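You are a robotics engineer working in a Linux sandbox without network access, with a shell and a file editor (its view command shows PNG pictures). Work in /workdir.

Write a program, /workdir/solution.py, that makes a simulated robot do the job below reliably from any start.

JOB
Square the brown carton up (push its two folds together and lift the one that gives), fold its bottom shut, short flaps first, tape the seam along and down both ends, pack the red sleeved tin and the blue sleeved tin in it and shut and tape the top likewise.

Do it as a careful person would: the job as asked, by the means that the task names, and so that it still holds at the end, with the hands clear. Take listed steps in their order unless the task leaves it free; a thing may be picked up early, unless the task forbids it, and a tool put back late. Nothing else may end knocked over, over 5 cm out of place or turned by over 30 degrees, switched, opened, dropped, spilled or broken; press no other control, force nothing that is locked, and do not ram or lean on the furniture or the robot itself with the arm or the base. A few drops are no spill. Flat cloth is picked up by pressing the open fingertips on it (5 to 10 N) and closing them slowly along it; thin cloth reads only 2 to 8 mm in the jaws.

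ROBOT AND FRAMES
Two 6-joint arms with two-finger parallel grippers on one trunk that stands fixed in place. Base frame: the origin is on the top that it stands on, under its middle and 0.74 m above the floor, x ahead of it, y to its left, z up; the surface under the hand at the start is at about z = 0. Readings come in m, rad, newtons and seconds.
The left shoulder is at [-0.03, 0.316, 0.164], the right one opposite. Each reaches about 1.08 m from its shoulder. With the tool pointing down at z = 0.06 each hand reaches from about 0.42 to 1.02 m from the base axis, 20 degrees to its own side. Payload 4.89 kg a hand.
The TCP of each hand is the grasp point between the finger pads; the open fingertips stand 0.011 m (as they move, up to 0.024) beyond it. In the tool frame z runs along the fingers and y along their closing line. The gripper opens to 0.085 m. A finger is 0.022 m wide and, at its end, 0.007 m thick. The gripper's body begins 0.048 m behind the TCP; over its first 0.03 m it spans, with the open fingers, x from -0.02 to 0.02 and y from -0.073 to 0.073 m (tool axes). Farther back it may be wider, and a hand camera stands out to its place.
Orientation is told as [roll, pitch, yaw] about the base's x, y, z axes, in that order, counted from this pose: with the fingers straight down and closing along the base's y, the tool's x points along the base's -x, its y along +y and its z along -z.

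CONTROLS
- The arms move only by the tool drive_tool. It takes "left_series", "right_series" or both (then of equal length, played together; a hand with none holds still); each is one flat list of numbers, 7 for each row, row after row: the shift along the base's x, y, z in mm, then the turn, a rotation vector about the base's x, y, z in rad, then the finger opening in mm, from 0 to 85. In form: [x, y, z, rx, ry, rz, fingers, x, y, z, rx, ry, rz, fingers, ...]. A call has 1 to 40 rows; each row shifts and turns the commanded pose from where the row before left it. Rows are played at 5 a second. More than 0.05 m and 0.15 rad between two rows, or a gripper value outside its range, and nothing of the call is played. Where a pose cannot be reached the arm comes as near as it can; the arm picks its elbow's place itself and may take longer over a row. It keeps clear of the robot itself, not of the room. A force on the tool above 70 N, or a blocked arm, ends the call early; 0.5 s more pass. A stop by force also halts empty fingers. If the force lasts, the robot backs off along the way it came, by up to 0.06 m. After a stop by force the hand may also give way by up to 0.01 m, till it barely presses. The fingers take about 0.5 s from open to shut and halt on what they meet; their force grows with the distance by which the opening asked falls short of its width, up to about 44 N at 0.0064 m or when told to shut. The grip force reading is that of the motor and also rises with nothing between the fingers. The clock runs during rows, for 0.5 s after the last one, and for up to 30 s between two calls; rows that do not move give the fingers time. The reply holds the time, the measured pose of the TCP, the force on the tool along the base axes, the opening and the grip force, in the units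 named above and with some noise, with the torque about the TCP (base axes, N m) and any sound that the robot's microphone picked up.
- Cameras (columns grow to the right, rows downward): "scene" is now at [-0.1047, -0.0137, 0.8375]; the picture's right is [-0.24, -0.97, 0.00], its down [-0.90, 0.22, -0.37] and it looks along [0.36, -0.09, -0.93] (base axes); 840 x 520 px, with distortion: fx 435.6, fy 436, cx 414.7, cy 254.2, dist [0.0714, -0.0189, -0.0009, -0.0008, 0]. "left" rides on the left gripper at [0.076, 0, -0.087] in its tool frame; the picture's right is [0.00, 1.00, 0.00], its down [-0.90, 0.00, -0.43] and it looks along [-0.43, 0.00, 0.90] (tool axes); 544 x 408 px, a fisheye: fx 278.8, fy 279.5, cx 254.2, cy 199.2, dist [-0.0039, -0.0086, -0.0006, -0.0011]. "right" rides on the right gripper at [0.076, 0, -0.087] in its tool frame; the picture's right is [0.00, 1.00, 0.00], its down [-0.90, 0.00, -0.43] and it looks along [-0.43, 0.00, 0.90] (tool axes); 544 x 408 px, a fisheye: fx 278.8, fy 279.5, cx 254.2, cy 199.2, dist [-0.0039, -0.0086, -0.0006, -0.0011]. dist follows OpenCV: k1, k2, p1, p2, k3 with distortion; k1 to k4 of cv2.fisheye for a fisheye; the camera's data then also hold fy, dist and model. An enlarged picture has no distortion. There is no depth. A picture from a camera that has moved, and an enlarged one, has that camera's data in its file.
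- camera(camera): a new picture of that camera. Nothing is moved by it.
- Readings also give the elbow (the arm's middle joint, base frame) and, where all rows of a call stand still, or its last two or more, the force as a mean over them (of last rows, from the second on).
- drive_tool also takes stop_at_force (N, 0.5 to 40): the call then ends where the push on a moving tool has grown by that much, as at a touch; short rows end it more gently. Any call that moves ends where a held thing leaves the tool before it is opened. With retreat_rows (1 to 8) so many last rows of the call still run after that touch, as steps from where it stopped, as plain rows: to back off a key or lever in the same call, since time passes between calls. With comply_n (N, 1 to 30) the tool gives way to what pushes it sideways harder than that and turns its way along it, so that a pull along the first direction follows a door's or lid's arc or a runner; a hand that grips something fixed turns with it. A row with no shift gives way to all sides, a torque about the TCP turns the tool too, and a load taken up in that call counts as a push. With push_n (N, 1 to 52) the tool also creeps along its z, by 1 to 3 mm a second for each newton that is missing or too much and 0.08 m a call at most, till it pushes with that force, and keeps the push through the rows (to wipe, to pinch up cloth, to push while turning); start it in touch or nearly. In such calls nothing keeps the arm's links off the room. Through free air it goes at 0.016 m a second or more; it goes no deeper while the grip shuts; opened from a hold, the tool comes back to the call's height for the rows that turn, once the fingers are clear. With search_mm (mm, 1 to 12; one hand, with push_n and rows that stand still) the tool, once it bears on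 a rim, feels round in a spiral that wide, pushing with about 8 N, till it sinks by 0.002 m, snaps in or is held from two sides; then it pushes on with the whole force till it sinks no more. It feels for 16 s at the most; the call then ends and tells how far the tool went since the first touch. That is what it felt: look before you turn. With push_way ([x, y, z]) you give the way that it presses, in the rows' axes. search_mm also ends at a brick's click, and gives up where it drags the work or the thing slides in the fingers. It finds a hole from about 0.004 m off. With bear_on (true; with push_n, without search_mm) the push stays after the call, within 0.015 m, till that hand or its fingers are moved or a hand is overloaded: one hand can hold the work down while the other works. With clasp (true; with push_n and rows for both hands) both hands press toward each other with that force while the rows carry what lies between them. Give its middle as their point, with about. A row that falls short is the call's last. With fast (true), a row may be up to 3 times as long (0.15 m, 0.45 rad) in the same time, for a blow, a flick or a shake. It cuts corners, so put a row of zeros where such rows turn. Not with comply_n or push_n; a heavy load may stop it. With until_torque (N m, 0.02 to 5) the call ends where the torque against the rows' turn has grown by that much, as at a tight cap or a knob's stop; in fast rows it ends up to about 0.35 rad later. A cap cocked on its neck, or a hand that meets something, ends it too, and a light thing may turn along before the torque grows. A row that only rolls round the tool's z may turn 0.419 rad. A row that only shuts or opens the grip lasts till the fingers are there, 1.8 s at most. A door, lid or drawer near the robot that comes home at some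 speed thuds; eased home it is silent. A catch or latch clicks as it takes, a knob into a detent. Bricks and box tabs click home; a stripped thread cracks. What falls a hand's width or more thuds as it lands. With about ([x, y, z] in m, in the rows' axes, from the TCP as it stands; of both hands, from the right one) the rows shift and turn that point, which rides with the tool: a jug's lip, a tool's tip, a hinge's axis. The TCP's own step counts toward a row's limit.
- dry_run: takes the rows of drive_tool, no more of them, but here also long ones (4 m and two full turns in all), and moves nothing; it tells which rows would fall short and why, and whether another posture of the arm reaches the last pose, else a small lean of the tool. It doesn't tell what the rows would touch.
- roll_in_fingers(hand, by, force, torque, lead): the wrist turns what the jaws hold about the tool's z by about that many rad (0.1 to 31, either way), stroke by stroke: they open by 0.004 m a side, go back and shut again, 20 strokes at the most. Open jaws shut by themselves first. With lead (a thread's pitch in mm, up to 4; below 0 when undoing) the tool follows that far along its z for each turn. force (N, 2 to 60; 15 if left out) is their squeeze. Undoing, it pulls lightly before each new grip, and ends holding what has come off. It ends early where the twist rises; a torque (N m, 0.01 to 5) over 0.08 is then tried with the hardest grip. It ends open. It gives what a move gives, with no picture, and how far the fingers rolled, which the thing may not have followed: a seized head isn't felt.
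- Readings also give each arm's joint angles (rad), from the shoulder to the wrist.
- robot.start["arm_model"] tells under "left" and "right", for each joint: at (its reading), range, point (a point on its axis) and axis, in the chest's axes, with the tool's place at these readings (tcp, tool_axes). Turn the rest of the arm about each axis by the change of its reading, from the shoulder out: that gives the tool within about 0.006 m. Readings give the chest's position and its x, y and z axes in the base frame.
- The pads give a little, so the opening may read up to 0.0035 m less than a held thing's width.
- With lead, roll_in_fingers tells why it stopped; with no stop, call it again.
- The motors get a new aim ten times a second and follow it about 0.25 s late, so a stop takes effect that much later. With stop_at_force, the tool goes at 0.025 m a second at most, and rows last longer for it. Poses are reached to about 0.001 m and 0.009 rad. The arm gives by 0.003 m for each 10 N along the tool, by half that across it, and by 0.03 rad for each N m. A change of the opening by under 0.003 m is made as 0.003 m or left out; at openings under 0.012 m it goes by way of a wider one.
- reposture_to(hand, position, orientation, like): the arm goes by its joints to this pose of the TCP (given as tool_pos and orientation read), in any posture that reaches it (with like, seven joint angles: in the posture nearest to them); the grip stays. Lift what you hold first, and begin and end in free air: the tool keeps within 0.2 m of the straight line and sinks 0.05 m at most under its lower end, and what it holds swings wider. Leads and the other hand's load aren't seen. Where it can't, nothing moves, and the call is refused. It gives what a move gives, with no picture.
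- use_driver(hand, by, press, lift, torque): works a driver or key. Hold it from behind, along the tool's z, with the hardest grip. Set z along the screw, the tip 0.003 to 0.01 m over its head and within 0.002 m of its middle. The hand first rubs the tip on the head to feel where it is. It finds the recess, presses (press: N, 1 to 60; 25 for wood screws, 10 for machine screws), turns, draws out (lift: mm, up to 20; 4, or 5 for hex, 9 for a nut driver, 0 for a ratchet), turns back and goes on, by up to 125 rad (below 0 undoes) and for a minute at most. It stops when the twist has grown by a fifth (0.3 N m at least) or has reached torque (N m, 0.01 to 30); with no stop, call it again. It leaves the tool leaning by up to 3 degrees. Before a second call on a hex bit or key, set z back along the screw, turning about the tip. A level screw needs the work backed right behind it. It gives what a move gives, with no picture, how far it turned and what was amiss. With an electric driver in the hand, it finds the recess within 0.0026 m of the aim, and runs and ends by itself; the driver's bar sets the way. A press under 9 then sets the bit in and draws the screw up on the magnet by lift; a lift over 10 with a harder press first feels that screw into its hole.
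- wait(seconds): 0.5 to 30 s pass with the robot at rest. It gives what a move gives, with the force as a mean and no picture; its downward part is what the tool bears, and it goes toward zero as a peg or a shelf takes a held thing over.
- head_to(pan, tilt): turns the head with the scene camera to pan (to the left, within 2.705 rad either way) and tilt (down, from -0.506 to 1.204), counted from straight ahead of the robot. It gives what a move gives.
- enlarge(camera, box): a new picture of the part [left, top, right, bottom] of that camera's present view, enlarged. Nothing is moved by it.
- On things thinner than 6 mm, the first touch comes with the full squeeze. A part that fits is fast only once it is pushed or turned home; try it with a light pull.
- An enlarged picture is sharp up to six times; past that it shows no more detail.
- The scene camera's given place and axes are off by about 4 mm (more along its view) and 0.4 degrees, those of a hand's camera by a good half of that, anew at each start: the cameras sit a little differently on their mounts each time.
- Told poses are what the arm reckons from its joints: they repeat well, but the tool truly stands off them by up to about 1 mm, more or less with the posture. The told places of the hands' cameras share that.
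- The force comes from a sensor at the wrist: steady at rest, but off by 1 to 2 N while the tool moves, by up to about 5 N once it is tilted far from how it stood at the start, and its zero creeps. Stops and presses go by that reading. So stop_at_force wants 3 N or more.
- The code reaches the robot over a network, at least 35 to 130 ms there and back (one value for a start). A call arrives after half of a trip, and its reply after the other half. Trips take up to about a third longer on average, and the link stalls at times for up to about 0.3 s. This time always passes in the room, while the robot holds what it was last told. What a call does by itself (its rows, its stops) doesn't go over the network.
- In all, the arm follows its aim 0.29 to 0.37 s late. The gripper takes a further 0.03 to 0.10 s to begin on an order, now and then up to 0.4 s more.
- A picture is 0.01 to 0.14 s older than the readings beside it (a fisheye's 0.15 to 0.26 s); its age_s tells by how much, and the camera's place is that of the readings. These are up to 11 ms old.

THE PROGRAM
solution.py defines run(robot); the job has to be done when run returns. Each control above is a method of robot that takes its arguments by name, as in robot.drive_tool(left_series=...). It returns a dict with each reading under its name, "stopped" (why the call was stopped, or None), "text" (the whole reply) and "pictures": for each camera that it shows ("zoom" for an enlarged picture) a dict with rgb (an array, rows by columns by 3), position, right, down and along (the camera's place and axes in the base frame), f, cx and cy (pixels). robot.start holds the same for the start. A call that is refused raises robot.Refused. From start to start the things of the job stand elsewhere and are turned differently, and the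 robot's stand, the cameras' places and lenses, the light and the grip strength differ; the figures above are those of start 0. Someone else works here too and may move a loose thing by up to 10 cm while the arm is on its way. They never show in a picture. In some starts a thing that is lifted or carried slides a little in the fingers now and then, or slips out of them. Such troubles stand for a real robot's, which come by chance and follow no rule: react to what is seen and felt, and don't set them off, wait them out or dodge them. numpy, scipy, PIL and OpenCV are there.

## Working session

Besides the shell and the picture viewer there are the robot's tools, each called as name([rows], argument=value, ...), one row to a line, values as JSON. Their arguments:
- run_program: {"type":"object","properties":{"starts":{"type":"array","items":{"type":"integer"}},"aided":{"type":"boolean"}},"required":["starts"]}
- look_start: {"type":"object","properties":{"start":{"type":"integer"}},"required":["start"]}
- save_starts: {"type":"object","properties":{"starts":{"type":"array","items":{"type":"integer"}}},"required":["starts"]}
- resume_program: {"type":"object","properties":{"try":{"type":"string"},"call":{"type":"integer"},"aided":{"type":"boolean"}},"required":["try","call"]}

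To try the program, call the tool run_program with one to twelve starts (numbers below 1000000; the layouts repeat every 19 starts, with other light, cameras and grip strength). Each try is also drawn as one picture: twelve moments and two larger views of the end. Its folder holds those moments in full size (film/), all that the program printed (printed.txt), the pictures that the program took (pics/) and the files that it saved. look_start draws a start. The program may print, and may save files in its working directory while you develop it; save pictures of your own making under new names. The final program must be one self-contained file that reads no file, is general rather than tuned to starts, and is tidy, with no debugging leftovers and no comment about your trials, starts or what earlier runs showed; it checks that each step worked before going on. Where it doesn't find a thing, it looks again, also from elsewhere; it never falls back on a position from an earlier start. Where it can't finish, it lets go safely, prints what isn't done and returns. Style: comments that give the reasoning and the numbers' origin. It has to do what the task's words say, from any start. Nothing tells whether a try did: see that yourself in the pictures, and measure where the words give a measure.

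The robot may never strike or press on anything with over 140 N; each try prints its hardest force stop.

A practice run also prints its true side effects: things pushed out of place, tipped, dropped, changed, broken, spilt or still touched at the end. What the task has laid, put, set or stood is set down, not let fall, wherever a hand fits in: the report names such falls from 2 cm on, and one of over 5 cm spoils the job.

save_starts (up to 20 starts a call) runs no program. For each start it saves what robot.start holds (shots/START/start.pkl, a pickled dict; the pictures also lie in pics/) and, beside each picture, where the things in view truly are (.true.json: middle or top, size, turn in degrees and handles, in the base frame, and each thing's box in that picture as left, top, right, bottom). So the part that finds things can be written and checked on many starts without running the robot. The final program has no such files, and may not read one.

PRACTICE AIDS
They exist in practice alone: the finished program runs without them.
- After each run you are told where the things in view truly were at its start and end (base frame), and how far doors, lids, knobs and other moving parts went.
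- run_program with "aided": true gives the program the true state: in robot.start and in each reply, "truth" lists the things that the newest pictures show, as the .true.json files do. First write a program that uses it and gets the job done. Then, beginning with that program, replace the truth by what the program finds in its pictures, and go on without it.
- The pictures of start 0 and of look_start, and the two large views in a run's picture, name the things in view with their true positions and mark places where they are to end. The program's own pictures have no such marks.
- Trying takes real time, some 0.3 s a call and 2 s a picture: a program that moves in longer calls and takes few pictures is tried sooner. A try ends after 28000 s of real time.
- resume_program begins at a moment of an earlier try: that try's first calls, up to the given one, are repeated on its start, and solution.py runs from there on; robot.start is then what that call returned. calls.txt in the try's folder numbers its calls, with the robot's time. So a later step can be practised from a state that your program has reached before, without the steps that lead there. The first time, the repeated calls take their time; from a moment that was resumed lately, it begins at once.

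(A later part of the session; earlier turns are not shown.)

```bash
cd /workdir && sed -n 560,1110p src/e_job.py
```

```text
            if score > BOX_FOUND + 0.05 and box.angle > 15:
                self.forget("carton")
            self.set_box(None if "carton" in self.places else box)
        lost = self.missing()
        for name in sorted(self.places, key=lambda name: name != "gun"):
            place, score = find_again(picture, name, self.places)
            if score > FOUND:   # else it is hidden, and a hand's camera will check before it is taken
                self.set_place(name, self.eyes.flat_carton(place) if name == "carton" else place)
            elif name == "carton":
                lost.append(name)
        if self.box:
            self.look_at_box(picture)
        for name, place in self.eyes.find_things(lost, self.places)[0].items() if lost else ():
            self.set_place(name, place)

    def look_at_box(self, picture):
        box, close_up = self.eyes.box(picture, [self.box, *self.shapes])
        self.set_box(box)
        if box.flat_ends != box.shut and shows_tape(close_up, box, -1, 0):
            with suppress(Trouble):   # without room for a look at the far wall, the rest has to do
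                self.cell.begin(self.plan.peeking(box))
                if not shows_tape(self.eyes.hand_picture(self.left), box, 1):
                    return
            self.set_box(Box(box.frame, box.flat_ends))

    def notice_move(self):
        """Look past the arms whether the carton has been moved. If so, note where it seems to be."""
        picture = self.eyes.glance()
        if self.box:
            box, score = find_box(picture, [self.box, *self.shapes], self.cell.clutter, BOX_PLAIN)
            if score > BOX_FOUND + 0.05 and not is_near(box.frame, self.box.frame, 0.016, 7):
                self.set_box(box, self.box, *self.shapes)
                return True
        else:
            place, score = find_again(picture, "carton", self.places)
            if score > FOUND and not is_near(place, self.places["carton"], 0.012, 4):
                self.set_place("carton", place)
                return True

    def check_in_place(self):
        """Someone may have moved the carton while the arms were on their way."""
        self.eyes.check("carton", self.box.frame if self.box else self.places["carton"], self.notice_move)

    def let_go(self):
        """After a mishap: free the hands, and set down what one of them still holds."""
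        cell = self.cell
        for arm in cell.arms:
            arm.aim = arm.tool
            if arm.side not in self.held or not self.holds(arm, self.held[arm.side][0]):
                self.open(arm, min(arm.width + 0.016, OPEN))
        self.notice_move()
        cell.withdraw()
        for arm in [arm for arm in cell.arms if arm.side in self.held]:
            name, grip, origin = self.held[arm.side]
            spots = shifted(origin, np.array(sorted(product(sweep(-0.12, 0.12, 0.02), sweep(-0.12, 0.12, 0.02), [0]), key=np.linalg.norm)))
            room = np.minimum(self.plan.floor_room(spots, BALLS[name]), self.plan.handling(arm, name, spots, grip))
            self.put(arm, spots[np.minimum(room, 0.004).argmax()])

    # ---- loose things

    def pick(self, arm, name, grips):
        """Grip a loose thing by the best of the grips."""
        cell, place = self.cell, self.places[name]
        move = cell.choose(arm, [Move(reaching(place, grip), grip) for grip in grips], JAWS[name], work=name)
        cell.begin(move)
        self.forget(name)   # it has to be searched for unless it shows here
        self.set_place(name, self.eyes.loose_thing(name, {**self.places, name: place}, arm))
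        if not is_near(self.places[name], place, 0.02, 12):
            raise Trouble(f"the {name} is not where it was")
        above, tool, _ = reaching(self.places[name], move.way)
        cell.drive({arm: [above, drawn_back(tool, 0.05)]})
        cell.drive({arm: [tool]}, 0.006, guard=12)
        cell.grip(arm, SHUT)
        if not self.holds(arm, name):
            raise Trouble(f"the fingers missed the {name}")
        self.homes.setdefault(name, self.places[name])
        return move.way

    def lift(self, arm, name, grip):
        self.held[arm.side], arm.load, arm.upright = (name, grip, self.places[name]), load_of(name, grip), grip[2, :3]
        self.forget(name)
        self.cell.drive({arm: [raised(arm.aim, 0.05)]}, 0.015)

    def open(self, arm, opening):
        self.held.pop(arm.side, None)
        arm.load, arm.upright = NO_LOAD, 0 * Z
        self.cell.grip(arm, opening)

    def leave(self, arm, name, place):
        """Let go of a thing that is on the table, and draw the hand back."""
        self.open(arm, JAWS[name] if name == "gun" else arm.width + 0.016)
        self.set_place(name, place)
        self.cell.drive({arm: [drawn_back(arm.aim, APPROACH)]}, 0.025)

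    def put(self, arm, place):
        """Set a held thing down on the table."""
        name, grip, _ = self.held[arm.side]
        self.cell.travel(arm, raised(place @ grip, 0.05))
        self.cell.lower(arm, place @ grip, 15, 0.035)
        self.leave(arm, name, place)

    def is_parked(self, name):
        return name in self.packed or name in self.parked and is_near(self.places[name], self.parked[name], 0.012, 10)

    def park_tins(self):
        """Move each tin that is in the way, or that the left hand cannot take as it has to for packing."""
        for name in sorted([name for name in TINS if not self.is_parked(name)], key=lambda name: -self.places[name][0, 3]):
            spots = self.plan.tin_spots(name, self.places[name], self.taping_site, self.reserved[name])
            if spots and not self.move_tin(name, spots):
                return self.drag(name, self.plan.freeing(name, self.places[name], TIN_GRIPS))
            self.parked[name] = self.places[name]

    def move_tin(self, name, spots):
        """Carry a tin to one of the spots, if a hand has room to grip it."""
        for grips in TIN_GRIPS, HIGH_GRIPS:
            try:
                move = self.plan.carrying(self.cell.arms, name, self.places[name], grips, spots)
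            except Trouble:
                continue
            spot, grip = move.way
            self.lift(move.arm, name, self.pick(move.arm, name, [grip]))
            self.put(move.arm, spot)
            return True

    def move_gun(self, move):
        """Take the gun to a spot, sliding it if there is a way: lifted flat, it pivots in a weak grip."""
        arm, (spot, grip) = move.arm, move.way
        self.pick(arm, "gun", [grip])
        way = self.plan.sliding(arm, self.places["gun"], grip, spot)
        if way:
            self.cell.drive({arm: way}, 0.015, 0.08)
            self.leave(arm, "gun", spot)
        else:
            self.lift(arm, "gun", grip)
            self.put(arm, spot)

    def gun_is_at_hand(self):
        return self.plan.handling(self.left, "gun", [self.places["gun"]], TAPING_GRIP)[0] > 0.002

    def gun_is_home(self):
        return is_near(self.places["gun"], self.home("gun"), 0.03, 18)

    def gun_is_aside(self):
        return self.gun_is_home() or clear_of(self.reserved["gun"], "gun", self.places["gun"]) > 0

    def fetch_gun(self):
        """Lay the gun where the left hand can take it for taping; if it has fallen into a corner, draw it out first."""
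        try:
            move = self.plan.fetching(self.places["gun"], self.home("gun"), self.reserved["gun"])
        except Trouble:
            return self.drag("gun", self.plan.freeing("gun", self.places["gun"], GUN_GRIPS))
        self.move_gun(move)

    def return_gun(self):
        """Lay the gun back, as near to where it lay as an arm has room; by way of a handier spot if need be."""
        steps = sorted(product((0, 0.015, -0.015), (0, 0.015, -0.015), (0, 10, -10)), key=np.count_nonzero)
        try:
            move = self.plan.carrying(self.cell.arms, "gun", self.places["gun"], GUN_GRIPS, shifted(self.home("gun"), np.array(steps)))
        except Trouble:
            return self.fetch_gun()
        self.move_gun(move)

    # ---- making room

    def survey(self):
        for name, place in self.eyes.survey().items():
            self.set_place(name, place)

    def choose_sites(self):
        """Decide where each step is done. The tins are left out of that: they will make way."""
        plan, gun, flat = self.plan, self.places["gun"], self.places["carton"]
        with plan.supposing(without=["carton", *TINS]):
            self.taping_site, taping = plan.taping_site(gun)
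            (self.turning_site, self.sense), turning = plan.turning_site(self.taping_site)
            (self.squaring_site, slide), squaring = plan.squaring_site(flat, self.taping_site, plan.squaring_sites())
            if least_room(*squaring) < ENOUGH:   # search more finely round there
                nearby = shifted(self.squaring_site, np.array(list(product(sweep(-0.012, 0.012, 0.006), sweep(-0.012, 0.012, 0.006), sweep(-4, 4, 2)))))
                (self.squaring_site, slide), squaring = plan.squaring_site(flat, self.taping_site, nearby)
            self.rolling_site = lying_box(self.squaring_site @ pose(X * slide))
            self.reserved["gun"] = swept(*taping[:-1], *turning)
            with plan.supposing(box=upside_down(self.taping_site).roofed()):
                fetching = plan.fetching(gun, gun, self.reserved["gun"])
        self.reserved.update(dict.fromkeys(TINS, swept(*taping[:-1], *turning, *squaring, fetching)))

    @staticmethod
    def will_do(place, site, moves_of):
        """Whether a place has room for the moves that are to be made there; at the site itself any room has to do."""
        with suppress(Trouble):
            return least_room(*moves_of()) > (0 if is_at(place, site) else 0.006)

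    def carton_is_placed(self):
        flat = self.places.get("carton")
        return self.box or self.will_do(flat, self.squaring_site, lambda: self.plan.squaring_site(flat, self.taping_site)[1])

    def drag_carton(self):
        self.drag("carton", self.plan.dragging(self.places["carton"], self.squaring_site))

    def drag(self, name, move):
        """Press the fingertips on a thing and draw it over the table; rubber holds better on it than wood does."""
        cell, arm, poses = self.cell, move.arm, move.poses
        cell.begin(move)
        self.check_in_place()
        unloaded = arm.force
        cell.lower(arm, raised(poses[1], 0.002), 12)
        cell.press(arm, -Z, 18, 0.0003, unloaded)
        sunk = arm.aim[2, 3] - poses[1][2, 3]
        self.set_place(name, move.way)
        cell.drive({arm: [raised(tool, sunk) for tool in poses[1:-1]]}, 0.012, 0.05, settle=True)
        cell.drive({arm: poses[-1:]}, 0.02)

    def box_is_placed(self, moves_of):
        ground = self.box.ground()
        return is_near(ground, self.taping_site, 0.025, 10) and self.will_do(ground, self.taping_site, lambda: moves_of(self.box))

    def steer(self):
        """Slide the standing box to the taping site, or half way there if no hand has room for all of it."""
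        cell, box, goal = self.cell, self.box, self.taping_site
        if box.upper_end in box.flat_ends:   # no flap stands up to take it by
            return self.clasp(self.plan.rolling(box, Y, 0, goal))
        try:
            move = self.plan.steering(box, goal)
        except Trouble:
            goal = blend(box.ground(), goal, 0.5)
            move = self.plan.steering(box, goal)
        cell.begin(move)
        self.check_in_place()
        self.pinch(move)
        self.set_box(box.but(frame=goal @ inverse(box.ground()) @ box.frame), box)
        cell.play([move], 2, -1, 0.01, 0.06)
        cell.grip(move.arm, 0.02)
        cell.play([move], -1, None, 0.02)

    def pinch(self, move):
        """Go to a move's second pose and grip a flap there; in two steps, so that the box is not jerked."""
        self.cell.play([move], 1, 2, 0.008, guard=6)
        self.cell.grip(move.arm, 0.012)
        self.cell.grip(move.arm, SHUT)
        if not 0.001 < move.arm.width < 0.007:
            raise Trouble("the fingers missed the flap")

    # ---- squaring and turning

    def square(self):
        """Push the folds together, lift the one that gives, and fold it past square so that it stays."""
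        cell, left, right = self.cell, self.left, self.right
        flat, first = (self.box.frame @ inverse(lying_box(np.eye(4)).frame), self.box.angle) if self.box else (self.places["carton"], 2)
        slide = 0 if self.box else self.plan.squaring_site(flat, self.taping_site)[0][1]   # a carton that has stayed half open is finished where it is
        slid = flat @ pose(X * slide)

        def arc(frame, start, end, gap, lift):
            return [giving_fold_hand(frame, angle, gap, lift) for angle in sweep(start, end, 5)]

        fixed, giving = self.plan.together(*self.plan.squaring(flat, slide, first))
        cell.begin(fixed, giving)
        self.check_in_place()
        cell.drive({left: [fixed_fold_hand(flat, 0.012)], right: arc(flat, first, first, 0.012, -0.0007)}, 0.008, guard=15, settle=True)
        unloaded, box = right.force, lying_box(slid)
        self.set_box(box, *[box.but(angle=angle) for angle in range(84, 10, -6)])
        cell.drive({left: [fixed_fold_hand(flat, -0.002)], right: arc(flat, first, first, -0.002, -0.0007)}, 0.002, settle=True)
        if first < 15:   # from about 12 N on, the fold rises with the fingertips
            cell.press(right, -flat[:3, 0], 16, 0.0004, unloaded)
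            squeeze = (right.aim - giving_fold_hand(flat, first, 0, -0.0007))[:3, 3] @ flat[:3, 0]
            cell.drive({right: arc(flat, first, 15, squeeze, -0.0007)}, 0.003, settle=True)
            if (right.force - unloaded) @ flat[:3, 0] < 5:
                raise Trouble("the fingertips slipped off the fold")
        start = np.clip(first, 30, 75)
        cell.drive({right: arc(flat, start, max(start, 60), -0.002, 0.001)}, 0.008)
        cell.drive({left: [fixed_fold_hand(slid, -0.002)], right: [pose((slid - flat)[:3, 3]) @ right.aim]}, 0.008)
        # The left fingers lean out of the rising wall's way; then the right ones, which now sit in the
        # notch of their fold, hold the box down alone.
        cell.drive({left: [fixed_fold_hand(slid, 0.003, 0.0095, 25)], right: arc(slid, max(start, 65), 90, 0, -0.001)}, 0.012)
        cell.drive({right: arc(slid, 90, 90, 0, -0.005)}, 0.002)
        cell.drive({left: [fixed_fold_hand(slid, 0.015, 0.012, 25), *fixed.poses[-2:]]}, 0.015)
        cell.fold_back(left)
        # The creases spring back by about 45 degrees, less the longer they are held.
        cell.drive({right: [giving_fold_hand(slid, angle, 0, -0.004 * (135 - angle) / 45) for angle in sweep(95, 135, 5)]}, 0.01)
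        cell.wait(5)
        cell.drive({right: arc(slid, 130, 80, 0, 0.001) + arc(slid, 80, 80, 0.02, 0.04)}, 0.012)

    def roll(self, axis, sense, start, end):
        """Roll the box a quarter turn, on its way to `end`; if there is more room for that, shift it to `start` first."""
        is_away = (np.abs(shift_to(self.box, axis, start)) > [0.012, 0.012, 5]).any()
        ways = [(sense, end), (0, start)][:1 + is_away]
        self.clasp(self.plan.best(ways, lambda way: self.plan.rolling(self.box, axis, *way), "to clasp the box")[1])

    def clasp(self, pair):
        """Take the box between both hands and carry it through their moves."""
        cell, box = self.cell, self.box
        cell.begin(*pair)
        self.check_in_place()
        cell.play(pair, 1, 2, 0.02, settle=True)
        turner = max(pair, key=lambda move: move.opening)
        arm, pivot = turner.arm, cell.other(turner.arm)
        outward = unit((turner.poses[1] - turner.poses[2])[:3, 3])
        unloaded, untwisted, apart_force = arm.force, arm.torque, arm.force - pivot.force
        cell.play(pair, 2, 3, 0.003, settle=True)
        if (arm.force - pivot.force - apart_force) @ outward / 2 < 1.5:
            raise Trouble("the hands missed the box")
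        # On one fingertip alone the box would lag far behind the turn, so the hand tilts until both bear.
        tips, axis, tilts = fingertip(arm.aim[:3, :3], turner.opening, -outward), np.cross(arm.aim[:3, 1], outward), []
        while len(tilts) < 8 and len(set(tilts)) < 2:
            push = arm.force - unloaded
            tipping = (arm.torque - untwisted - np.cross(arm.aim[:3, :3] @ tips, push)) @ axis
            if abs(tipping) < 0.04 + 0.012 * abs(push @ outward):   # 0.04 N m is the sensor's noise
                break
            tilts.append(0.7 * np.sign(tipping))
            cell.drive({arm: [placed(tips, apply(arm.aim, tips), turn(axis, tilts[-1]) @ arm.aim[:3, :3])]}, settle=True)
        turner.poses = list(turner.poses @ inverse(turner.poses[2]) @ arm.aim)
        self.set_box(box.but(frame=pair[0].way), box)
        for first, last, step in ((3, -3, 0.015), (-3, -1, 0.005), (-1, None, 0.02)):
            cell.play(pair, first, last, step)

    def stand_bottom_up(self):
        self.roll(X, -1, self.rolling_site.frame, half_way(self.rolling_site, self.taping_site))

    def lay_on_end(self):
        self.roll(Y, self.sense * np.sign(self.box.frame[:3, 0] @ self.turning_site[:3, 0]), self.turning_site, self.turning_site)

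    def stand_upright(self):
        self.roll(Y, np.sign(self.box.frame[2, 0]), self.turning_site, self.turning_site)

    # ---- flaps

    def long_flaps_are_clear(self):
        """A long flap that leans in by over 2 degrees is in the way of the short ones' corners."""
        return self.flaps_clear.get(self.box.upper_end, max(self.box.folded[2:]) < 2)

    def spread_long_flaps(self):
        """Bend the long flaps out by 20 degrees; they spring back to about 6."""
        cell, box, pair = self.cell, self.box, self.plan.spreading(self.box)
        cell.begin(*pair)
        self.check_in_place()
        cell.play(pair, 1, 2, 0.008, guard=6)
        self.set_box(box.but(folded=box.folded[:2] + (-6, -6)))
        cell.play(pair, 2, None, 0.008, guard=15)
        self.flaps_clear[box.upper_end] = True

    def fold_short_flaps(self):
        """Fold the short flaps well past flat; they spring back to about 65 degrees."""
        cell, box, pair = self.cell, self.box, self.plan.short_folding(self.box)
        cell.begin(*pair)
        self.check_in_place()
        cell.play(pair, 1, 2, 0.008, guard=6)
        self.set_box(box.but(folded=(65, 65) + box.folded[2:]), box)
        self.flaps_clear[box.upper_end] = False   # if another try is needed, they were not
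        cell.play(pair, 2, 4, 0.005, guard=9)   # a crease takes 4 N; further on, a flap may also rub along the long ones
        cell.play(pair, 4, -3, 0.005, guard=20)
        cell.wait(2)
        cell.play(pair, -3, None, 0.015)

    def fold_long_flaps(self):
        """Fold the long flaps over the short ones; they spring back to about 52 degrees.

        A long flap would jam on the edge of a short one that stands up, so the right hand holds both
        short flaps down until a long one covers them. Its crease takes more force than the table's
        friction holds, so the left hand pinches that flap and turns it, which also keeps the box in place.
        """
        cell, box, left, right = self.cell, self.box, self.left, self.right
        pinch, hold, first, second = self.plan.long_folding(box)
        cell.begin(pinch, hold)
        self.check_in_place()
        self.pinch(pinch)
        cell.drive({right: [raised(hold.poses[1], 0.045)]}, 0.02)
        cell.lower(right, hold.poses[1], 15)
        self.shapes = [box.but(folded=box.folded[:2] + (52, 52))]
        cell.play([pinch], 2, -3, 0.006, 0.07)
        cell.play([hold], 0, 1, 0.02)
        for move in first, second:
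            cell.begin(move, staying=cell.other(move.arm))
            unloaded = move.arm.force
            cell.play([move], 1, 2, 0.02)
            cell.play([move], 2, -3, 0.005, guard=15)
            cell.press(move.arm, -Z, 10, 0.0003, unloaded)
            if move is first:
                cell.play([pinch], -3, -1, 0.006, 0.07)
                cell.grip(left, 0.02)
                cell.play([pinch], -1, None, 0.015)
        cell.play([first, second], -3, None, 0.015)

    # ---- tape

    def tape(self):
        """One strip up the near end wall, along the seam and down the far end wall, cut there."""
        cell, box, left, right = self.cell, self.box, self.left, self.right
        ground, top, spot = box.ground(), box.top(), self.places["gun"]
        wall, over = OUTER[0] + ROLLER_RADIUS, top + ROLLER_RADIUS
        ahead = self.plan.taping(box)[1]
        grip = self.pick(left, "gun", [TAPING_GRIP])
        self.lift(left, "gun", grip)

        def tool(along, height, tilt, push=0 * Z):
            """The tool pose for the roller there, advanced by as much as arm and grip give under `push`."""
            gun = ground @ gun_pose(along, height, tilt)
            lever, push = apply(gun, ROLLER) - apply(gun, grip[:3, 3]), ground[:3, :3] @ push
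            return pose(0.0003 * push + 0.04 * np.cross(np.cross(lever, push), lever)) @ gun @ grip

        def roller():
            return apply(inverse(ground) @ left.tool @ inverse(grip), ROLLER)

        def stroke(way, *stations):
            """Roll through stations (along, height, tilt, force), pressing that way; return the aim's last offset."""
            offset, direction = np.eye(4), ground[:3, :3] @ way
            for *where, force in stations:
                goal = tool(*where, force * way)
                cell.drive({left: [offset @ goal]}, 0.005, settle=True)
                cell.press(left, direction, force, (goal - tool(*where))[:3, 3] @ direction / force, unloaded)
                offset = pose((left.aim - goal)[:3, 3])
            return offset

        def hold_down(move):
            free = right.force
            cell.drive({right: [raised(move.poses[1], -0.004)]}, 0.008, settle=True)
            cell.press(right, -Z, 16, 0.0003, free)

        cell.begin(ahead)
        self.check_in_place()
        hold_down(ahead)
        cell.travel(left, tool(-wall - 0.04, top - LEG, START_TILT), staying=right)
        grip = self.eyes.grip_on_gun(left, grip)
        self.held["left"] = "gun", grip, spot
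        if not is_near(grip, TAPING_GRIP, 0.012, 10):   # farther, and the pads are no longer full on the handle
            raise Trouble("the gun has slid in the fingers")
        behind = self.plan.taping(box, grip)[2]
        cell.drive({left: [tool(-wall - 0.015, top - LEG - 0.002, START_TILT)]}, 0.008, settle=True)
        self.shapes = [box.but(folded=box.folded[:2] + (angle, angle)) for angle in (90, 52)]
        unloaded, cell.heard = left.force, ""
        # The tape takes from 4 N on. The grip bears 0.9 N m, which sets the forces that go with each tilt.
        stroke(X, *[(-wall, top - depth, START_TILT, 5.7) for depth in (LEG + 0.002, 0.03, 0.006)])
        ground = ground @ pose(X * (roller()[0] + wall - 0.002))   # where the wall was felt; the pads gave 2 mm
        cell.drive({left: [tool(-wall + 0.009, over + 0.004, START_TILT), tool(-0.095, over + 0.004, START_TILT)]}, 0.003)
        offset = stroke(-Z, (-0.095, over, START_TILT, 11), (-0.07, over, START_TILT + 5, 11))
        if "rip" not in cell.heard:
            raise Trouble("no tape is coming off the roll")
        grip = pose(-X * offset[2, 3]) @ grip   # the hand sits that much nearer the nose than it seemed
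        cell.play([ahead], 0, 1, 0.02)
        cell.fold_back(right)
        offset = stroke(-Z, (-0.05, over, 16, 11), (-0.02, over, 24, 10), (0.02, over, 32, 9), (0.06, over, 40, 8))
        cell.blocks["box"] = box.body()
        cell.begin(behind, staying=left)
        hold_down(behind)
        # Pushed down on the edge, the roller would wedge there and shove the box, so it goes round it free.
        cell.drive({left: [offset @ tool(0.098, over, END_TILT, -7 * Z), tool(wall - 0.007, over - 0.003, END_TILT),
                           tool(wall + 0.002, over - 0.009, END_TILT), tool(wall + 0.007, top - 0.012, END_TILT)]}, 0.004, settle=True)
        unloaded = left.force   # the sensor's zero has shifted with the tilt
        offset = stroke(-X, (wall, top - 0.012, END_TILT, 3), *[(wall, top - depth, END_TILT, 5.7) for depth in (0.012, 0.03, LEG)])
        for tilt in sweep(46, CUT_TILT, 2):   # standing the gun up brings its blade to the tape
            cell.drive({left: [offset @ tool(wall, top - LEG, tilt, -4.7 * X)]}, 0.005, 0.03)
            if "snap" in cell.heard:
                break
        cell.drive({left: [tool(wall + 0.03, top - LEG, tilt)]}, 0.008)
        cell.play([behind], 0, 1, 0.02)
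        cell.blocks["box"] = box.blocks()
        self.put(left, spot)

    # ---- packing

    def pack(self, name, corner):
        """Lay a tin lengthwise in one half of the box."""
        cell, left = self.cell, self.left
        above, inside, aside, down = self.plan.packing(self.box, corner).poses[:4]
        self.lift(left, name, self.pick(left, name, PACKING_GRIPS))
        cell.travel(left, above)
        self.check_in_place()
        self.shoved = False   # if this tin finds no room, the other one is pushed once more
        cell.drive({left: [inside, aside]}, 0.008, 0.05, guard=8)
        cell.lower(left, down, 12)
        self.open(left, left.width + 0.008)
        cell.drive({left: [aside, inside, above]}, 0.015, 0.08)

    def shove(self):
        """Push the first tin to its wall with shut fingers, which makes room for the other one."""
        above, inside, _, _, *push = self.plan.packing(self.box, 1).poses
        self.cell.travel(self.left, above, SHUT)
        self.check_in_place()
        self.cell.drive({self.left: [inside, *push]}, 0.008, 0.04, guard=10)
        self.cell.drive({self.left: [inside, above]}, 0.015, 0.08)
        self.shoved = True

    # ---- the whole

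    def steps(self):
        """Each step's name and stages. A stage is a test and the action that makes it hold; the last one is the step itself."""
        tins = (lambda: all(map(self.is_parked, TINS))), self.park_tins
        gun_aside = self.gun_is_aside, self.return_gun

        def placed_for(moves_of):
            return partial(self.box_is_placed, moves_of), self.steer

        def closing(name, end):
            return [(f"fold the {name}'s short flaps", tins, gun_aside, placed_for(self.plan.closing),
                     (self.long_flaps_are_clear, self.spread_long_flaps), (lambda: min(self.box.folded[:2]) > 45, self.fold_short_flaps)),
                    (f"fold the {name}'s long flaps", tins, gun_aside, placed_for(self.plan.long_folding),
                     (lambda: min(self.box.folded[2:]) > 40, self.fold_long_flaps)),
                    (f"tape the {name}", tins, placed_for(self.plan.taping), (self.gun_is_at_hand, self.fetch_gun),
                     (lambda: end in self.box.shut, self.tape))]

        def packing(name, corner, *stages):
            return (f"pack the {name}", tins, gun_aside, placed_for(lambda box: [self.plan.packing(box, corner)]), *stages,
                    (lambda: name in self.packed, partial(self.pack, name, corner)))

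        return [("square the carton", tins, (self.carton_is_placed, self.drag_carton), (lambda: self.box and self.box.angle > 80, self.square)),
                ("stand it bottom up", tins, (lambda: self.box.upper_end == -1, self.stand_bottom_up)),
                *closing("bottom", -1),
                ("turn the box over", tins, gun_aside, (lambda: self.box.upper_end > -1, self.lay_on_end), (lambda: self.box.upper_end == 1, self.stand_upright)),
                packing("red tin", 1), packing("blue tin", -1, (lambda: self.shoved, self.shove)),
                *closing("top", 1),
                ("put the tape gun back", (self.gun_is_home, self.return_gun))]

    def accomplish(self, stages):
        """Act on the first stage that does not hold and look at the outcome, until the last one holds.

        A preparation that will not come right is left at that: the step may have room all the same.
        """
        tries = Counter()
        while not stages[-1][0]():
            action = next((action for holds, action in stages if tries[action] < TRIES and not holds()), None)
            if action is None:
                raise Trouble(f"it did not work in {TRIES} tries")
            tries[action] += 1
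            self.attempt(action)

    def attempt(self, action):
        """Act and look at the outcome. After a mishap in either, let go and look again."""
        for _ in range(TRIES):
            try:
                action()
                return self.look_around()
            except (Trouble, self.cell.robot.Refused) as trouble:
                print(f"Letting go and looking again: {trouble}.")
                action = self.let_go
        raise Trouble("the mishaps do not end")


def run(robot):
    job = Job(robot)
    steps = job.steps()
    try:
        job.survey()
        job.choose_sites()
        while steps:
            job.accomplish(steps[0][1:])
            print(f"Done: {steps.pop(0)[0]}.")
    except (Trouble, robot.Refused) as trouble:
        print(f"Giving up: {trouble}. Not done: {', '.join(step[0] for step in steps)}.")
        with suppress(Trouble, robot.Refused):
            job.let_go()
            job.cell.fold_back(*job.cell.arms)
```

```bash
cd /workdir && sed -n 268,324p src/e_job.py; cat dev/see.py; cat dev/spy.py
```

```text
        def moves_of(k):
            box = lying_box(ends[k])
            with self.supposing(without=["carton"]):
                fixed, giving = self.together(*pairs[k])
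                rolls = self.rolling(box, X, -1, half_way(box, taping_site))
                fixed.moved = laid_out([blend(flat, candidates[k][0], share) for share in (0.5, 1)] + [ends[k]], CARTON_POINTS)
                return [fixed, giving, *rolls, self.steering(Box(rolls[0].way), taping_site)]

        chosen, moves = self.best(order[room[order] > 0], moves_of, "to square the carton", 100)
        return candidates[chosen], moves

    # ---- moves

    def closing(self, box):
        """All moves that pack the standing box, if it has a bottom, and shut its upper end."""
        moves = [*self.taping(box), *self.short_folding(box), *self.long_folding(box)]
        return moves + [self.packing(box, corner) for corner in (1, -1) if box.shut]

    @staticmethod
    def squaring(flat, slide, first=2):
        """The outlines of both hands' moves in squaring from this angle on, the carton sliding lengthwise between them."""
        slid = flat @ pose(X * slide)
        stations = [(flat, max(first, angle)) for angle in (0, 0, 48, 58)] + [(slid, max(first, angle)) for angle in (65, 90, 105, 135)]
        fixed = [fixed_fold_hand(flat, 0.012, 0.06), fixed_fold_hand(flat, 0.012), *[fixed_fold_hand(frame, 0) for frame, _ in stations[2:5]],
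                 *[fixed_fold_hand(slid, gap, height, 25) for gap, height in ((0.003, 0.0095), (0.05, 0.06), (0.05, 0.15))]]
        giving = [giving_fold_hand(flat, first, 0.012, 0.05), giving_fold_hand(flat, first, 0.012, 0),
                  *[giving_fold_hand(frame, angle, 0, 0) for frame, angle in stations[2:]]]
        return Move(fixed), Move(giving, [frame @ pose(2 * INNER[1] * (X * cos(angle) + Z * sin(angle))) for frame, angle in stations])

    def together(self, fixed, giving):
        """Rate the two moves of squaring. The upper wall rises to the height of the arms' shoulders."""
        with self.supposing(without=["box"], carton=[(np.array(giving.way), UPPER_WALL)]):
            self.cell.choose(self.right, [giving], 0.05, work="carton")   # the left hand leaves when the walls are upright
            return self.cell.choose(self.left, [fixed], 0.05, work="carton", beside=giving.balls[:6]), giving

    @staticmethod
    def floor_way(place, goal, room_at):
        """Corners (x, y, yaw) of a way over the table; room_at gives the room at each of a list of poses."""
        start, end = table_place(place), table_place(goal)
        end[2] = start[2] + wrapped(end[2] - start[2])
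        return find_path(lambda places: room_at([on_table(*place) for place in places]), start, end, np.array([0.05, 0.05, 15]), 0.012)

    def sliding(self, arm, place, grip, goal):
        """A hand's poses that slide the gun over the table; none if things are in the way."""
        def room_at(places):
            arm_room = self.cell.rate(arm, [Move([place @ grip]) for place in places], HANDLE_WIDTH, work="gun")
            return np.minimum(arm_room, self.floor_room(places, GUN_BALLS, ["gun"]))

        with suppress(Trouble):
            corners = self.floor_way(place, goal, room_at)
            return [on_table(*place) @ grip for a, b in zip(corners, corners[1:]) for place in np.linspace(a, b, 9)[1:]]

    def dragging(self, flat, site):
        """One hand's move that slides the flat carton under two fingertips."""
        corners, way = self.floor_way(flat, site, lambda places: self.floor_room(places, CARTON_POINTS, ["carton", "mounts"])), [flat]
        for a, b in zip(corners, corners[1:]):
            # The fingertips turn it only while it also slides, by 0.4 m a radian; in a tight turn they go round in circles.
# helpers for perception tests
import sys,glob,json,time,re,pickle
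sys.path.insert(0,'/workdir/dev')
import numpy as np, cv2, xlib, lay
src=''.join(open('/workdir/src/'+f).read() for f in('a_geo.py','b_arm.py','c_things.py','d_see.py','e_job.py'))
S=type(sys)('S'); open('/tmp/SRC.py','w').write(src); exec(compile(src,'/tmp/SRC.py','exec'),S.__dict__)
np.set_printoptions(precision=3,suppress=True,linewidth=200)
def truth(r):
    T={}
    for l in open(r+'/truth.jsonl'):
        for t in json.loads(l)['truth']: T[t['name']]=t
    return T
def hiding(ql=None,qr=None):
    b=[S.Arm(h).body(np.array(q) if q is not None else S.FOLDED_BACK,0.085,S.NO_LOAD)[0] for h,q in(('left',ql),('right',qr))]
    return S.robot_balls(b)
def overlay(pic,rgb,outline,frame,col=(0,255,0)):
    for look,(pts,out) in outline.groups:
        for u in pic.project(S.apply(frame,pts.reshape(-1,3))): cv2.circle(rgb,(int(round(u[0]*4)),int(round(u[1]*4))),3,col,-1,cv2.LINE_AA,2)
def shots(r):
    """(log entry, picture data) for each picture of a dev run"""
    L=[json.loads(l) for l in open(r+'/truth.jsonl')]; F=[f for f in sorted(glob.glob(r+'/pics/*.png')) if '/000_' not in f]
    F=F[-len(L):]; return [(l,xlib.loadpic(f),f) for l,f in zip(L,F)]
class FakeCell:
    def __init__(s,l,D):
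        s.arms=s.left,s.right=S.Arm('left'),S.Arm('right')
        for a,q,w in zip(s.arms,l['q'],l['w']): a.joints=np.array(q); a.width=w; a.tool=a.shape(a.joints)[0]
        s.robot=s; s.D=D
    def camera(s,camera): return {'pictures':{camera:s.D}}
    def wait(s,t): pass
    def other(s,a): return s.right if a is s.left else s.left
def picture_of(l,D):
    c=FakeCell(l,D); e=S.Eyes(c); e.mount=np.array(l['corr'])
    return e.scene_picture(D) if l['cam'] in('scene','zoom') else e.hand_picture(getattr(c,l['cam']))
def mm(f): p=S.table_place(f); return '(%.0f %.0f %.1f)'%(p[0]*1000,p[1]*1000,p[2])
def true_place(l,name):
    n,d={'carton':('brown carton',0),'gun':('red tape gun',0),'red tin':('red sleeved tin',90),'blue tin':('blue sleeved tin',90)}[name]
    return next((S.on_table(*t['centre'][:2],t['yaw']+d) for t in l['truth'] or () if t['name']==n),None)
def sheet(ims,cols,W,path='/workdir/v/a.png'):
    ims=[cv2.resize(i,(W,int(W*i.shape[0]/i.shape[1])),interpolation=cv2.INTER_AREA) for i in ims]; H=max(i.shape[0] for i in ims)
    ims=[cv2.copyMakeBorder(i,0,H-i.shape[0],0,0,0) for i in ims]; ims+=[ims[0]*0]*(-len(ims)%cols)
    cv2.imwrite(path,np.vstack([np.hstack(ims[i:i+cols]) for i in range(0,len(ims),cols)])[...,::-1])
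def box_of(v): return S.Box(np.array(v[0]),tuple(v[1]),tuple(v[2]),v[3])
def masked(p,D):
    rgb=D['rgb'].copy(); m=p.image[...,3]<0.5; rgb[m]=(rgb[m]*0.6+np.array([0,0,90])).astype('u1'); return rgb
def logged(r):
    """(log entry, picture data) from replies.pkl"""
    r=sorted(glob.glob('/workdir/runs/%s*'%r))[-1]; L={}
    for l in open(r+'/truth.jsonl'): l=json.loads(l); L[l['call']]=l
    g=open(r+'/replies.pkl','rb')
    while True:
        try: k,name,rep=pickle.load(g)
        except EOFError: return
        if k in L and rep.get('pictures'): yield L[k],list(rep['pictures'].values())[0]
def job_at(r,step,call=None):
    """a Job in the state logged before a step; with call, the arms as after that call"""
    import io
    r=sorted(glob.glob('/workdir/runs/%s*'%r))[-1]
    class U(pickle.Unpickler):
        def find_class(s,m,n): return getattr(S,n) if not m.startswith(('numpy','builtins')) else super().find_class(m,n)
    k,n,(d,blocks,clutter,mount,pan,last,ov,arms)=U(open(r+'/state%02d.pkl'%step,'rb')).load()
    if call:
        g=open(r+'/replies.pkl','rb')
        while True:
            k,name,rep=pickle.load(g)
            if k>call: break
            if 'left_tool_pos' in rep: last=rep
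    rob=type('R',(),{'start':last,'Refused':KeyError})(); j=S.Job(rob); j.__dict__.update(d); j.cell.blocks,j.cell.clutter=blocks,clutter
    j.box=j.box and box_of(j.box); j.shapes=[box_of(b) for b in j.shapes]; j.rolling_site=j.rolling_site and box_of(j.rolling_site)
    return j
NAMES='base shoulder upper elbow fore w1 w2 w3 links fingers camera block'.split()
def why(cell,arm,tool,opening=0.085,load=S.NO_LOAD,other=None):
    q=arm.solve(tool)[0]; balls,own=arm.body(q,opening,load); part=[NAMES[k] for k in S.BALL_PART]+['load']*len(load); o={'own':round(own*1000)}
    for n in ['clutter',*cell.blocks]:
        r=np.hypot(S.map_value(cell.clutter,balls[:,:3]),np.maximum(balls[:,2]-S.CLUTTER_HEIGHT,0))-balls[:,3] if n=='clutter' else np.min([S.block_distance(balls[:,:3],*b) for b in cell.blocks[n]] or [1+0*balls[:,3]],0)-balls[:,3]
        r[:S.BALL_COUNTS[0]]=1
        if r.min()<0.03: o[n]=(part[r.argmin()],round(r.min()*1000))
    ob=cell.other(arm).balls() if other is None else other
    D=S.norm(balls[:,None,:3]-ob[None,:,:3])-balls[:,None,3]-ob[None,:,3]; i,k=np.unravel_index(D.argmin(),D.shape); o['arms']=(part[i],NAMES[S.BALL_PART[k]],round(D.min()*1000),round(float(S.room_between(balls[None],ob)[0])*1000))
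    return o


# ---- dev: logging
import time as _time, json as _json, traceback as _tb, pickle as _pickle
np.set_printoptions(precision=4,suppress=True,linewidth=200)
_LOG=open('log.txt','a',buffering=1)
def log(*a): print(*a,file=_LOG)
def _mm(f): p=table_place(f); return '(%.0f %.0f %.1f)'%(p[0]*1000,p[1]*1000,p[2])
REPLAY={}
class Spy:
    def __init__(s,robot): s.robot=robot; s.start=robot.start; s.Refused=robot.Refused; s.n=globals().get('CALL0',0); s.truth={}; s.cell=None; s.t=0; s.new={}; s.last={k:v for k,v in robot.start.items() if k!='pictures'}
    def __getattr__(s,name):
        def f(**kw):
            debug=kw.pop('debug',False)
            if s.n+1 in REPLAY:
                was,r=REPLAY[s.n+1]; assert was==name,(s.n+1,was,name)
            else: r=getattr(s.robot,name)(**kw)
            s.n+=1; s.t=r.get('time',s.t)
            keep={k:v for k,v in r.items() if k!='pictures' or (name in('camera','enlarge') and not debug and globals().get('KEEP',True))}
            with open('replies.pkl','ab') as g: _pickle.dump((s.n,name,keep),g)
            if 'left_tool_pos' in r: s.last={k:v for k,v in r.items() if k!='pictures'}
            if name in('camera','enlarge'): s.new={}
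            for t in r.get('truth') or (): s.truth[t['name']]=t; s.new[t['name']]=t
            fr=[x for x in _tb.extract_stack() if x.name not in('_run_code','_run_module_as_main','run_path','_run_module_code','f','drive','play','run','<lambda>','w','<module>','accomplish','attempt','_press')][-2:]
            o='%d %s t=%.0f'%(s.n,'/'.join('%s:%d'%(x.name,x.lineno) for x in fr),s.t)
            if name in('camera','enlarge'):
                with open('truth.jsonl','a') as g: g.write(_json.dumps({'call':s.n,'cam':kw['camera'] if name=='camera' else 'zoom','truth':r.get('truth'),'q':[a.joints.tolist() for a in s.cell.arms],'w':[float(a.width) for a in s.cell.arms],'corr':s.job.eyes.mount.tolist(),'box':None if s.job.box is None else _bx(s.job.box),'shapes':[_bx(b) for b in s.job.shapes],'by':[x.name for x in _tb.extract_stack()][-6:-1],'held':{k:(v[0],v[1].tolist()) for k,v in s.job.held.items()},'places':{n:p.tolist() for n,p in s.job.places.items()},'step':s.step})+'\n')
                log(o,name,kw['camera'])
            elif name in('drive_tool','wait'):
                for h in [k[:-7] for k in kw if k.endswith('series')] or ['left','right']:
                    o+=' |%s p%s F%s M%s w%.1f'%(h[0],np.round(np.array(r[h+'_tool_pos'])*1000).astype(int).tolist(),r[h+'_wrist_force'],r[h+'_wrist_torque'],r[h+'_grip_width']*1000)
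                if r.get('heard'): o+=' H:'+str(r['heard'])[:60]
                if r['stopped']: o+=' STOP '+str(r['stopped'])[:90]
                if 'out of reach' in r['text']: o+=' REACH '+[l for l in r['text'].split('\n') if 'out of reach' in l][0][-110:]
                log(o.replace(', ',','))
            return r
        return f
def _true(spy,name):
    n,d={'carton':('brown carton',0),'gun':('red tape gun',0),'red tin':('red sleeved tin',90),'blue tin':('blue sleeved tin',90)}[name]
    t=spy.new.get(n); return '-' if t is None else _mm(on_table(*t['centre'][:2],t['yaw']+d))
def _wrap(cls,name,show):
    g=getattr(cls,name)
    def w(*a,**k):
        r=g(*a,**k); show(r,*a); return r
    setattr(cls,name,w)
_find=find
def find(picture,name,near=None):
    r=_find(picture,name,near); log('  find',name,'-' if r[0] is None else _mm(r[0]),'%.2f'%r[1],'true',_true(SPY,name)); return r
def _bx(b): return [b.frame.tolist(),[int(x) for x in b.shut],[float(x) for x in b.folded],float(b.angle)]
def _ub(v): return Box(np.array(v[0]),tuple(v[1]),tuple(v[2]),v[3])
_wrap(Eyes,'flat_carton',lambda r,s,p: log('  carton',_mm(r),'true',_true(SPY,'carton')))
_fa=find_again
def find_again(picture,name,places):
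    r=_fa(picture,name,places)
    if r[1]<0.5 or not is_near(r[0],places[name],0.005,3): log('  again',name,_mm(r[0]),'%.2f'%r[1],'was',_mm(places[name]),'true',_true(SPY,name))
    return r
def _showbox(b):
    T=SPY.new; f=b.frame; t=T.get('brown carton'); i=T.get('brown carton inside'); tr=None; ax=0 if abs(f[2,0])<0.5 else 1
    if i is not None and abs(f[2,2])>0.9: tr=np.array(i['top'][:2]),i['yaw']
    elif t is not None: tr=(np.array(t['centre'])-turn(Z,wrapped(t['yaw']-heading(f[:3,ax]),90))@f[:3,:3]@[0,0.077,0])[:2],t['yaw']
    return '(%.0f %.0f %.1f) up%d %s a%.0f'%(f[0,3]*1000,f[1,3]*1000,heading(f[:3,ax]),b.upper_end,[round(x) for x in b.folded],b.angle)+('' if tr is None else ' err(%.0f %.0f %.1f)'%(*(f[:2,3]-tr[0])*1000,wrapped(heading(f[:3,ax])-tr[1],90)))
def _flaps(): return ' '.join('%s=%.0f'%(''.join(w[0] for w in k.split()[2:4]),t['now']) for k,t in sorted(SPY.new.items()) if 'now' in t and 'carton' in k)
_fb=find_box
def find_box(picture,shapes,*c):
    r=_fb(picture,shapes,*c); log('  find_box',_showbox(r[0]),'%.2f'%r[1]); return r
_wrap(Eyes,'box',lambda r,*a: log('  BOX',_showbox(r[0]),_flaps()))
_wrap(Eyes,'tins_in',lambda r,*a: log('  TINS IN',r,[(k[:4],t['centre'],t['yaw']) for k,t in SPY.new.items() if 'sleeved' in k]))
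_wrap(Eyes,'grip_on_gun',lambda r,s,a,g: log('  GUN IN HAND roller off',(apply(g@inverse(r),ROLLER)-ROLLER)*1000,'pitch %.1f'%np.degrees(twist(r,g)[1])))
_st=shows_tape
def shows_tape(p,b,*e):
    r=_st(p,b,*e); log('  TAPE',e,r); return r
_w=Cell.press
def _press(s,arm,direction,*a):
    _w(s,arm,direction,*a); j=SPY.job
    if len(arm.load): log('      roller',np.round(apply(inverse(j.box.ground())@s.left.tool@inverse(j.held['left'][1]),ROLLER)*1000,1),'F',np.round(j.box.ground()[:3,:3].T@(s.left.force-a[-1]),1))
Cell.press=_press
_b=Cell.begin
def _begin(c,*moves,**k): log('  rooms',[round(m.room*1000) for m in moves]); _b(c,*moves,**k)
Cell.begin=_begin
_init=Trouble.__init__
def _tinit(s,*a):
    _init(s,*a); fr=[x for x in _tb.extract_stack() if x.name not in('_run_code','_run_module_as_main','run_path','_run_module_code','run','<module>','_tinit','accomplish','attempt','w')]
    if not any(x.name in('best','will_do','rolling') for x in fr[:-1]): log('  !!TROUBLE',a,' '.join('%s:%d'%(x.name,x.lineno) for x in fr))
Trouble.__init__=_tinit
def _state(job):
    d={k:v for k,v in job.__dict__.items() if k not in('cell','eyes','plan','left','right')}; d['box']=job.box and _bx(job.box); d['shapes']=[_bx(b) for b in job.shapes]; d["rolling_site"]=job.rolling_site and _bx(job.rolling_site)
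    return d,job.cell.blocks,job.cell.clutter,job.eyes.mount,job.eyes.pan,SPY.last,job.eyes.overview and {**job.eyes.overview.__dict__,'image':np.zeros((520,840,1),'u1'),'blurred':{}},[(a.aim,a.opening,a.load) for a in job.cell.arms]
def flaps(tag='',box=[300,120,520,300]):
    SPY.enlarge(camera='scene',box=box,debug=True); log('   ',tag,_flaps(),[(t['top'],t['yaw']) for k,t in SPY.new.items() if k=='brown carton inside'])
def dev_job(robot):
    global SPY
    SPY=Spy(robot); job=SPY.job=Job(SPY); SPY.cell=job.cell; SPY.step=''
    return job
def run(robot):
    first=0
    if globals().get('STATE') and robot.start['time']>0:
        import base64,zlib
        first,n,(d,blocks,clutter,mount,pan,*more,arms)=_pickle.loads(zlib.decompress(base64.b64decode(STATE)))
        REPLAY.update(_pickle.loads(zlib.decompress(base64.b64decode(REPLIES))))
        if not globals().get('AFTER'): robot.start=more[0]
        job=dev_job(robot); SPY.n,job.cell.blocks,job.cell.clutter,job.eyes.mount,job.eyes.pan=n,blocks,clutter,mount,pan; job.__dict__.update(d)
        job.box=job.box and _ub(job.box); job.shapes=[_ub(b) for b in job.shapes]; job.rolling_site=job.rolling_site and _ub(job.rolling_site)
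        for a,(a.aim,a.opening,a.load) in zip(job.cell.arms,arms): pass
        if more[1]: job.eyes.overview=Picture.__new__(Picture); job.eyes.overview.__dict__.update(more[1])
        if globals().get('AFTER'):
            for a in job.cell.arms: a.aim=a.tool; a.opening=a.width
            AFTER(job)
    else: job=dev_job(robot)
    t0=_time.time(); done=[]
    steps=[('survey',job.survey),('plan',job.choose_sites)]+[(s[0],partial(job.accomplish,s[1:])) for s in job.steps()]
    try:
        for k,(what,step) in list(enumerate(steps))[first:globals().get('LAST')]:
            _pickle.dump((k,SPY.n,_state(job)),open('state%02d.pkl'%k,'wb')); SPY.step=what
            log('STEP %d %s real %.0f'%(k,what,_time.time()-t0)); done.append('%d@%d'%(k,SPY.n)); step()
            if k==1: log('  sites W',_mm(job.taping_site),'T',_mm(job.turning_site),job.sense,'S',_mm(job.squaring_site),_mm(job.rolling_site.frame))
        _pickle.dump((k+1,SPY.n,_state(job)),open('state%02d.pkl'%(k+1),'wb')); print('done')
    except Trouble as e:
        print('GAVE UP in',k,what,':',e,[(x.name,x.lineno) for x in _tb.extract_tb(e.__traceback__)][1:])
        try: SPY.camera(camera='scene',debug=True)
        except Exception: pass
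    print('steps',' '.join(done[-3:]),'real %.0f'%(_time.time()-t0))
```

```bash
cd /workdir && for r in 075_start118 075_start138 075_start141 075_start151 075_start152; do echo == $r; grep -E '^(STEP|  )' runs/$r/log.txt | grep -vE 'roller|  find (gun|red|blue|carton)|rooms|find_box' | grep -B3 -A2 'fell short' | cut -c1-220 | head -30; done
```

```text
== 075_start118
STEP 6 tape the bottom real 795
  BOX (336 -76 -134.9) up-1 [66, 66, 54, 51] a89 err(1 -1 1.1) bb=53 rb=88 rw=89
  again gun (256 -303 168.9) 0.60 was (251 -305 168.9) true (255 -304 170.0)
  !!TROUBLE ('the left arm fell short',) tape:2304 put:1951 leave:1944 drive:517
  again gun (251 -305 164.2) 0.65 was (251 -305 168.9) true -
  BOX (336 -76 -134.5) up-1 [66, 66, 90, 90] a89 err(0 -1 1.5) bb=90 rb=90 rw=89
== 075_start138
STEP 6 tape the bottom real 817
  !!TROUBLE ('no free way',) fetch_gun:2003 move_gun:1980 sliding:1609 floor_way:1600 find_path:217
  BOX (329 -82 -137.9) up-1 [63, 66, 51, 54] a90 err(-1 -3 0.1) bb=53 rb=88 rw=89
  !!TROUBLE ('the left arm fell short',) tape:2304 put:1951 leave:1944 drive:517
  again gun (179 -206 130.7) 0.64 was (170 -205 130.2) true -
  BOX (329 -81 -137.0) up-1 [63, 66, 90, 90] a90 err(-2 -4 -0.0) bb=90 rb=90 rw=89
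--
STEP 7 turn the box over real 1185
  !!TROUBLE ('the left arm has no room to work on the gun',) return_gun:2009 carrying:1454 choose_arm:470 choose:464
  BOX (328 -81 -137.0) up-1 [0, 0, 0, 0] a90 err(-3 -4 -0.0) bb=90 rb=90 rw=89
  !!TROUBLE ('the right arm fell short',) return_gun:2012 move_gun:1979 pick:1916 _begin:2476 begin:598 travel:592 drive:517
  BOX (328 -81 -137.0) up-1 [0, 0, 0, 0] a90 err(-3 -4 0.0) bb=90 rb=90 rw=89
  !!TROUBLE ('the right arm fell short',) return_gun:2012 move_gun:1979 pick:1916 _begin:2476 begin:598 travel:592 drive:517
  BOX (329 -81 -137.0) up-1 [0, 0, 0, 0] a90 err(-2 -4 -0.0) bb=90 rb=90 rw=89
  !!TROUBLE ('the right arm fell short',) return_gun:2012 move_gun:1979 pick:1916 _begin:2476 begin:598 travel:592 drive:517
  BOX (329 -81 -137.0) up-1 [0, 0, 0, 0] a90 err(-2 -4 0.0) bb=90 rb=90 rw=89
  !!TROUBLE ('the right arm fell short',) return_gun:2012 move_gun:1979 pick:1916 _begin:2476 begin:598 travel:592 drive:517
  BOX (329 -81 -136.9) up-1 [0, 0, 0, 0] a90 err(-2 -4 0.1) bb=90 rb=90 rw=89
  !!TROUBLE ('the right arm fell short',) return_gun:2012 move_gun:1979 pick:1916 _begin:2476 begin:598 travel:592 drive:517
  BOX (329 -81 -137.0) up-1 [0, 0, 0, 0] a90 err(-2 -4 0.0) bb=90 rb=90 rw=89
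  BOX (280 -81 115.1) up0 [0, 0, 0, 0] a90 err(-0 0 0.1) lb=90 lw=89
== 075_start141
STEP 11 fold the top's long flaps real 1365
  BOX (336 -78 43.0) up1 [66, 63, 54, 54] a90 err(-0 -1 1.0) 
STEP 12 tape the top real 1455
  !!TROUBLE ('the left arm fell short',) tape:2304 put:1951 leave:1944 drive:517
  BOX (336 -77 43.2) up1 [66, 63, 90, 90] a90 err(-1 0 1.2) 
  TAPE (-1, 0) True
== 075_start151
  again blue tin (497 -10 135.2) 0.37 was (502 -9 135.0) true (501 -8 -45.0)
  BOX (304 3 -139.7) up-1 [63, 66, 51, 51] a90 err(-1 -3 0.3) 
  again gun (166 -204 129.1) 0.65 was (171 -201 129.0) true (173 -204 130.0)
  !!TROUBLE ('the left arm fell short',) tape:2304 put:1951 leave:1944 drive:517
  again blue tin (496 -15 145.8) 0.34 was (502 -9 135.0) true (501 -8 -45.0)
  BOX (308 6 -139.5) up-1 [63, 66, 90, 90] a90 err(-2 -2 0.5) 
--
STEP 12 tape the top real 1728
  again gun (166 -202 128.3) 0.65 was (171 -200 128.4) true (173 -202 129.0)
  !!TROUBLE ("a move was stopped (stopped in row 11 (left hand): the force on the tool changed by as much as was asked; the commanded pose now lies on the row's line, as far along as the tool got)",) tape:2304 put:1950 l
  !!TROUBLE ('the left arm fell short',) tape:2304 put:1951 leave:1944 drive:517
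  again gun (166 -195 128.4) 0.65 was (171 -200 128.4) true -
  BOX (289 -5 42.1) up1 [63, 63, 90, 90] a90 err(-1 0 0.1) 
== 075_start152
  !!TROUBLE ('no free way',) fetch_gun:2003 move_gun:1980 sliding:1609 floor_way:1600 find_path:217
  again red tin (-43 217 -136.8) 0.56 was (-43 219 -132.3) true (-41 217 -135.0)
  BOX (298 -24 -139.4) up-1 [66, 66, 54, 54] a90 err(-0 -3 0.6) bb=52
  !!TROUBLE ('the left arm fell short',) tape:2304 put:1951 leave:1944 drive:517
  BOX (299 -23 -139.0) up-1 [66, 66, 90, 90] a90 err(-0 -2 0.0) 
  TAPE (-1, 0) True
--
STEP 11 fold the top's long flaps real 1564
  BOX (305 -21 43.6) up1 [63, 66, 54, 54] a90 err(0 -0 0.6) 
STEP 12 tape the top real 1650
  !!TROUBLE ('the left arm fell short',) tape:2304 put:1951 leave:1944 drive:517
  BOX (305 -21 43.4) up1 [63, 66, 90, 90] a90 err(-0 -0 0.4) 
  TAPE (-1, 0) True
```

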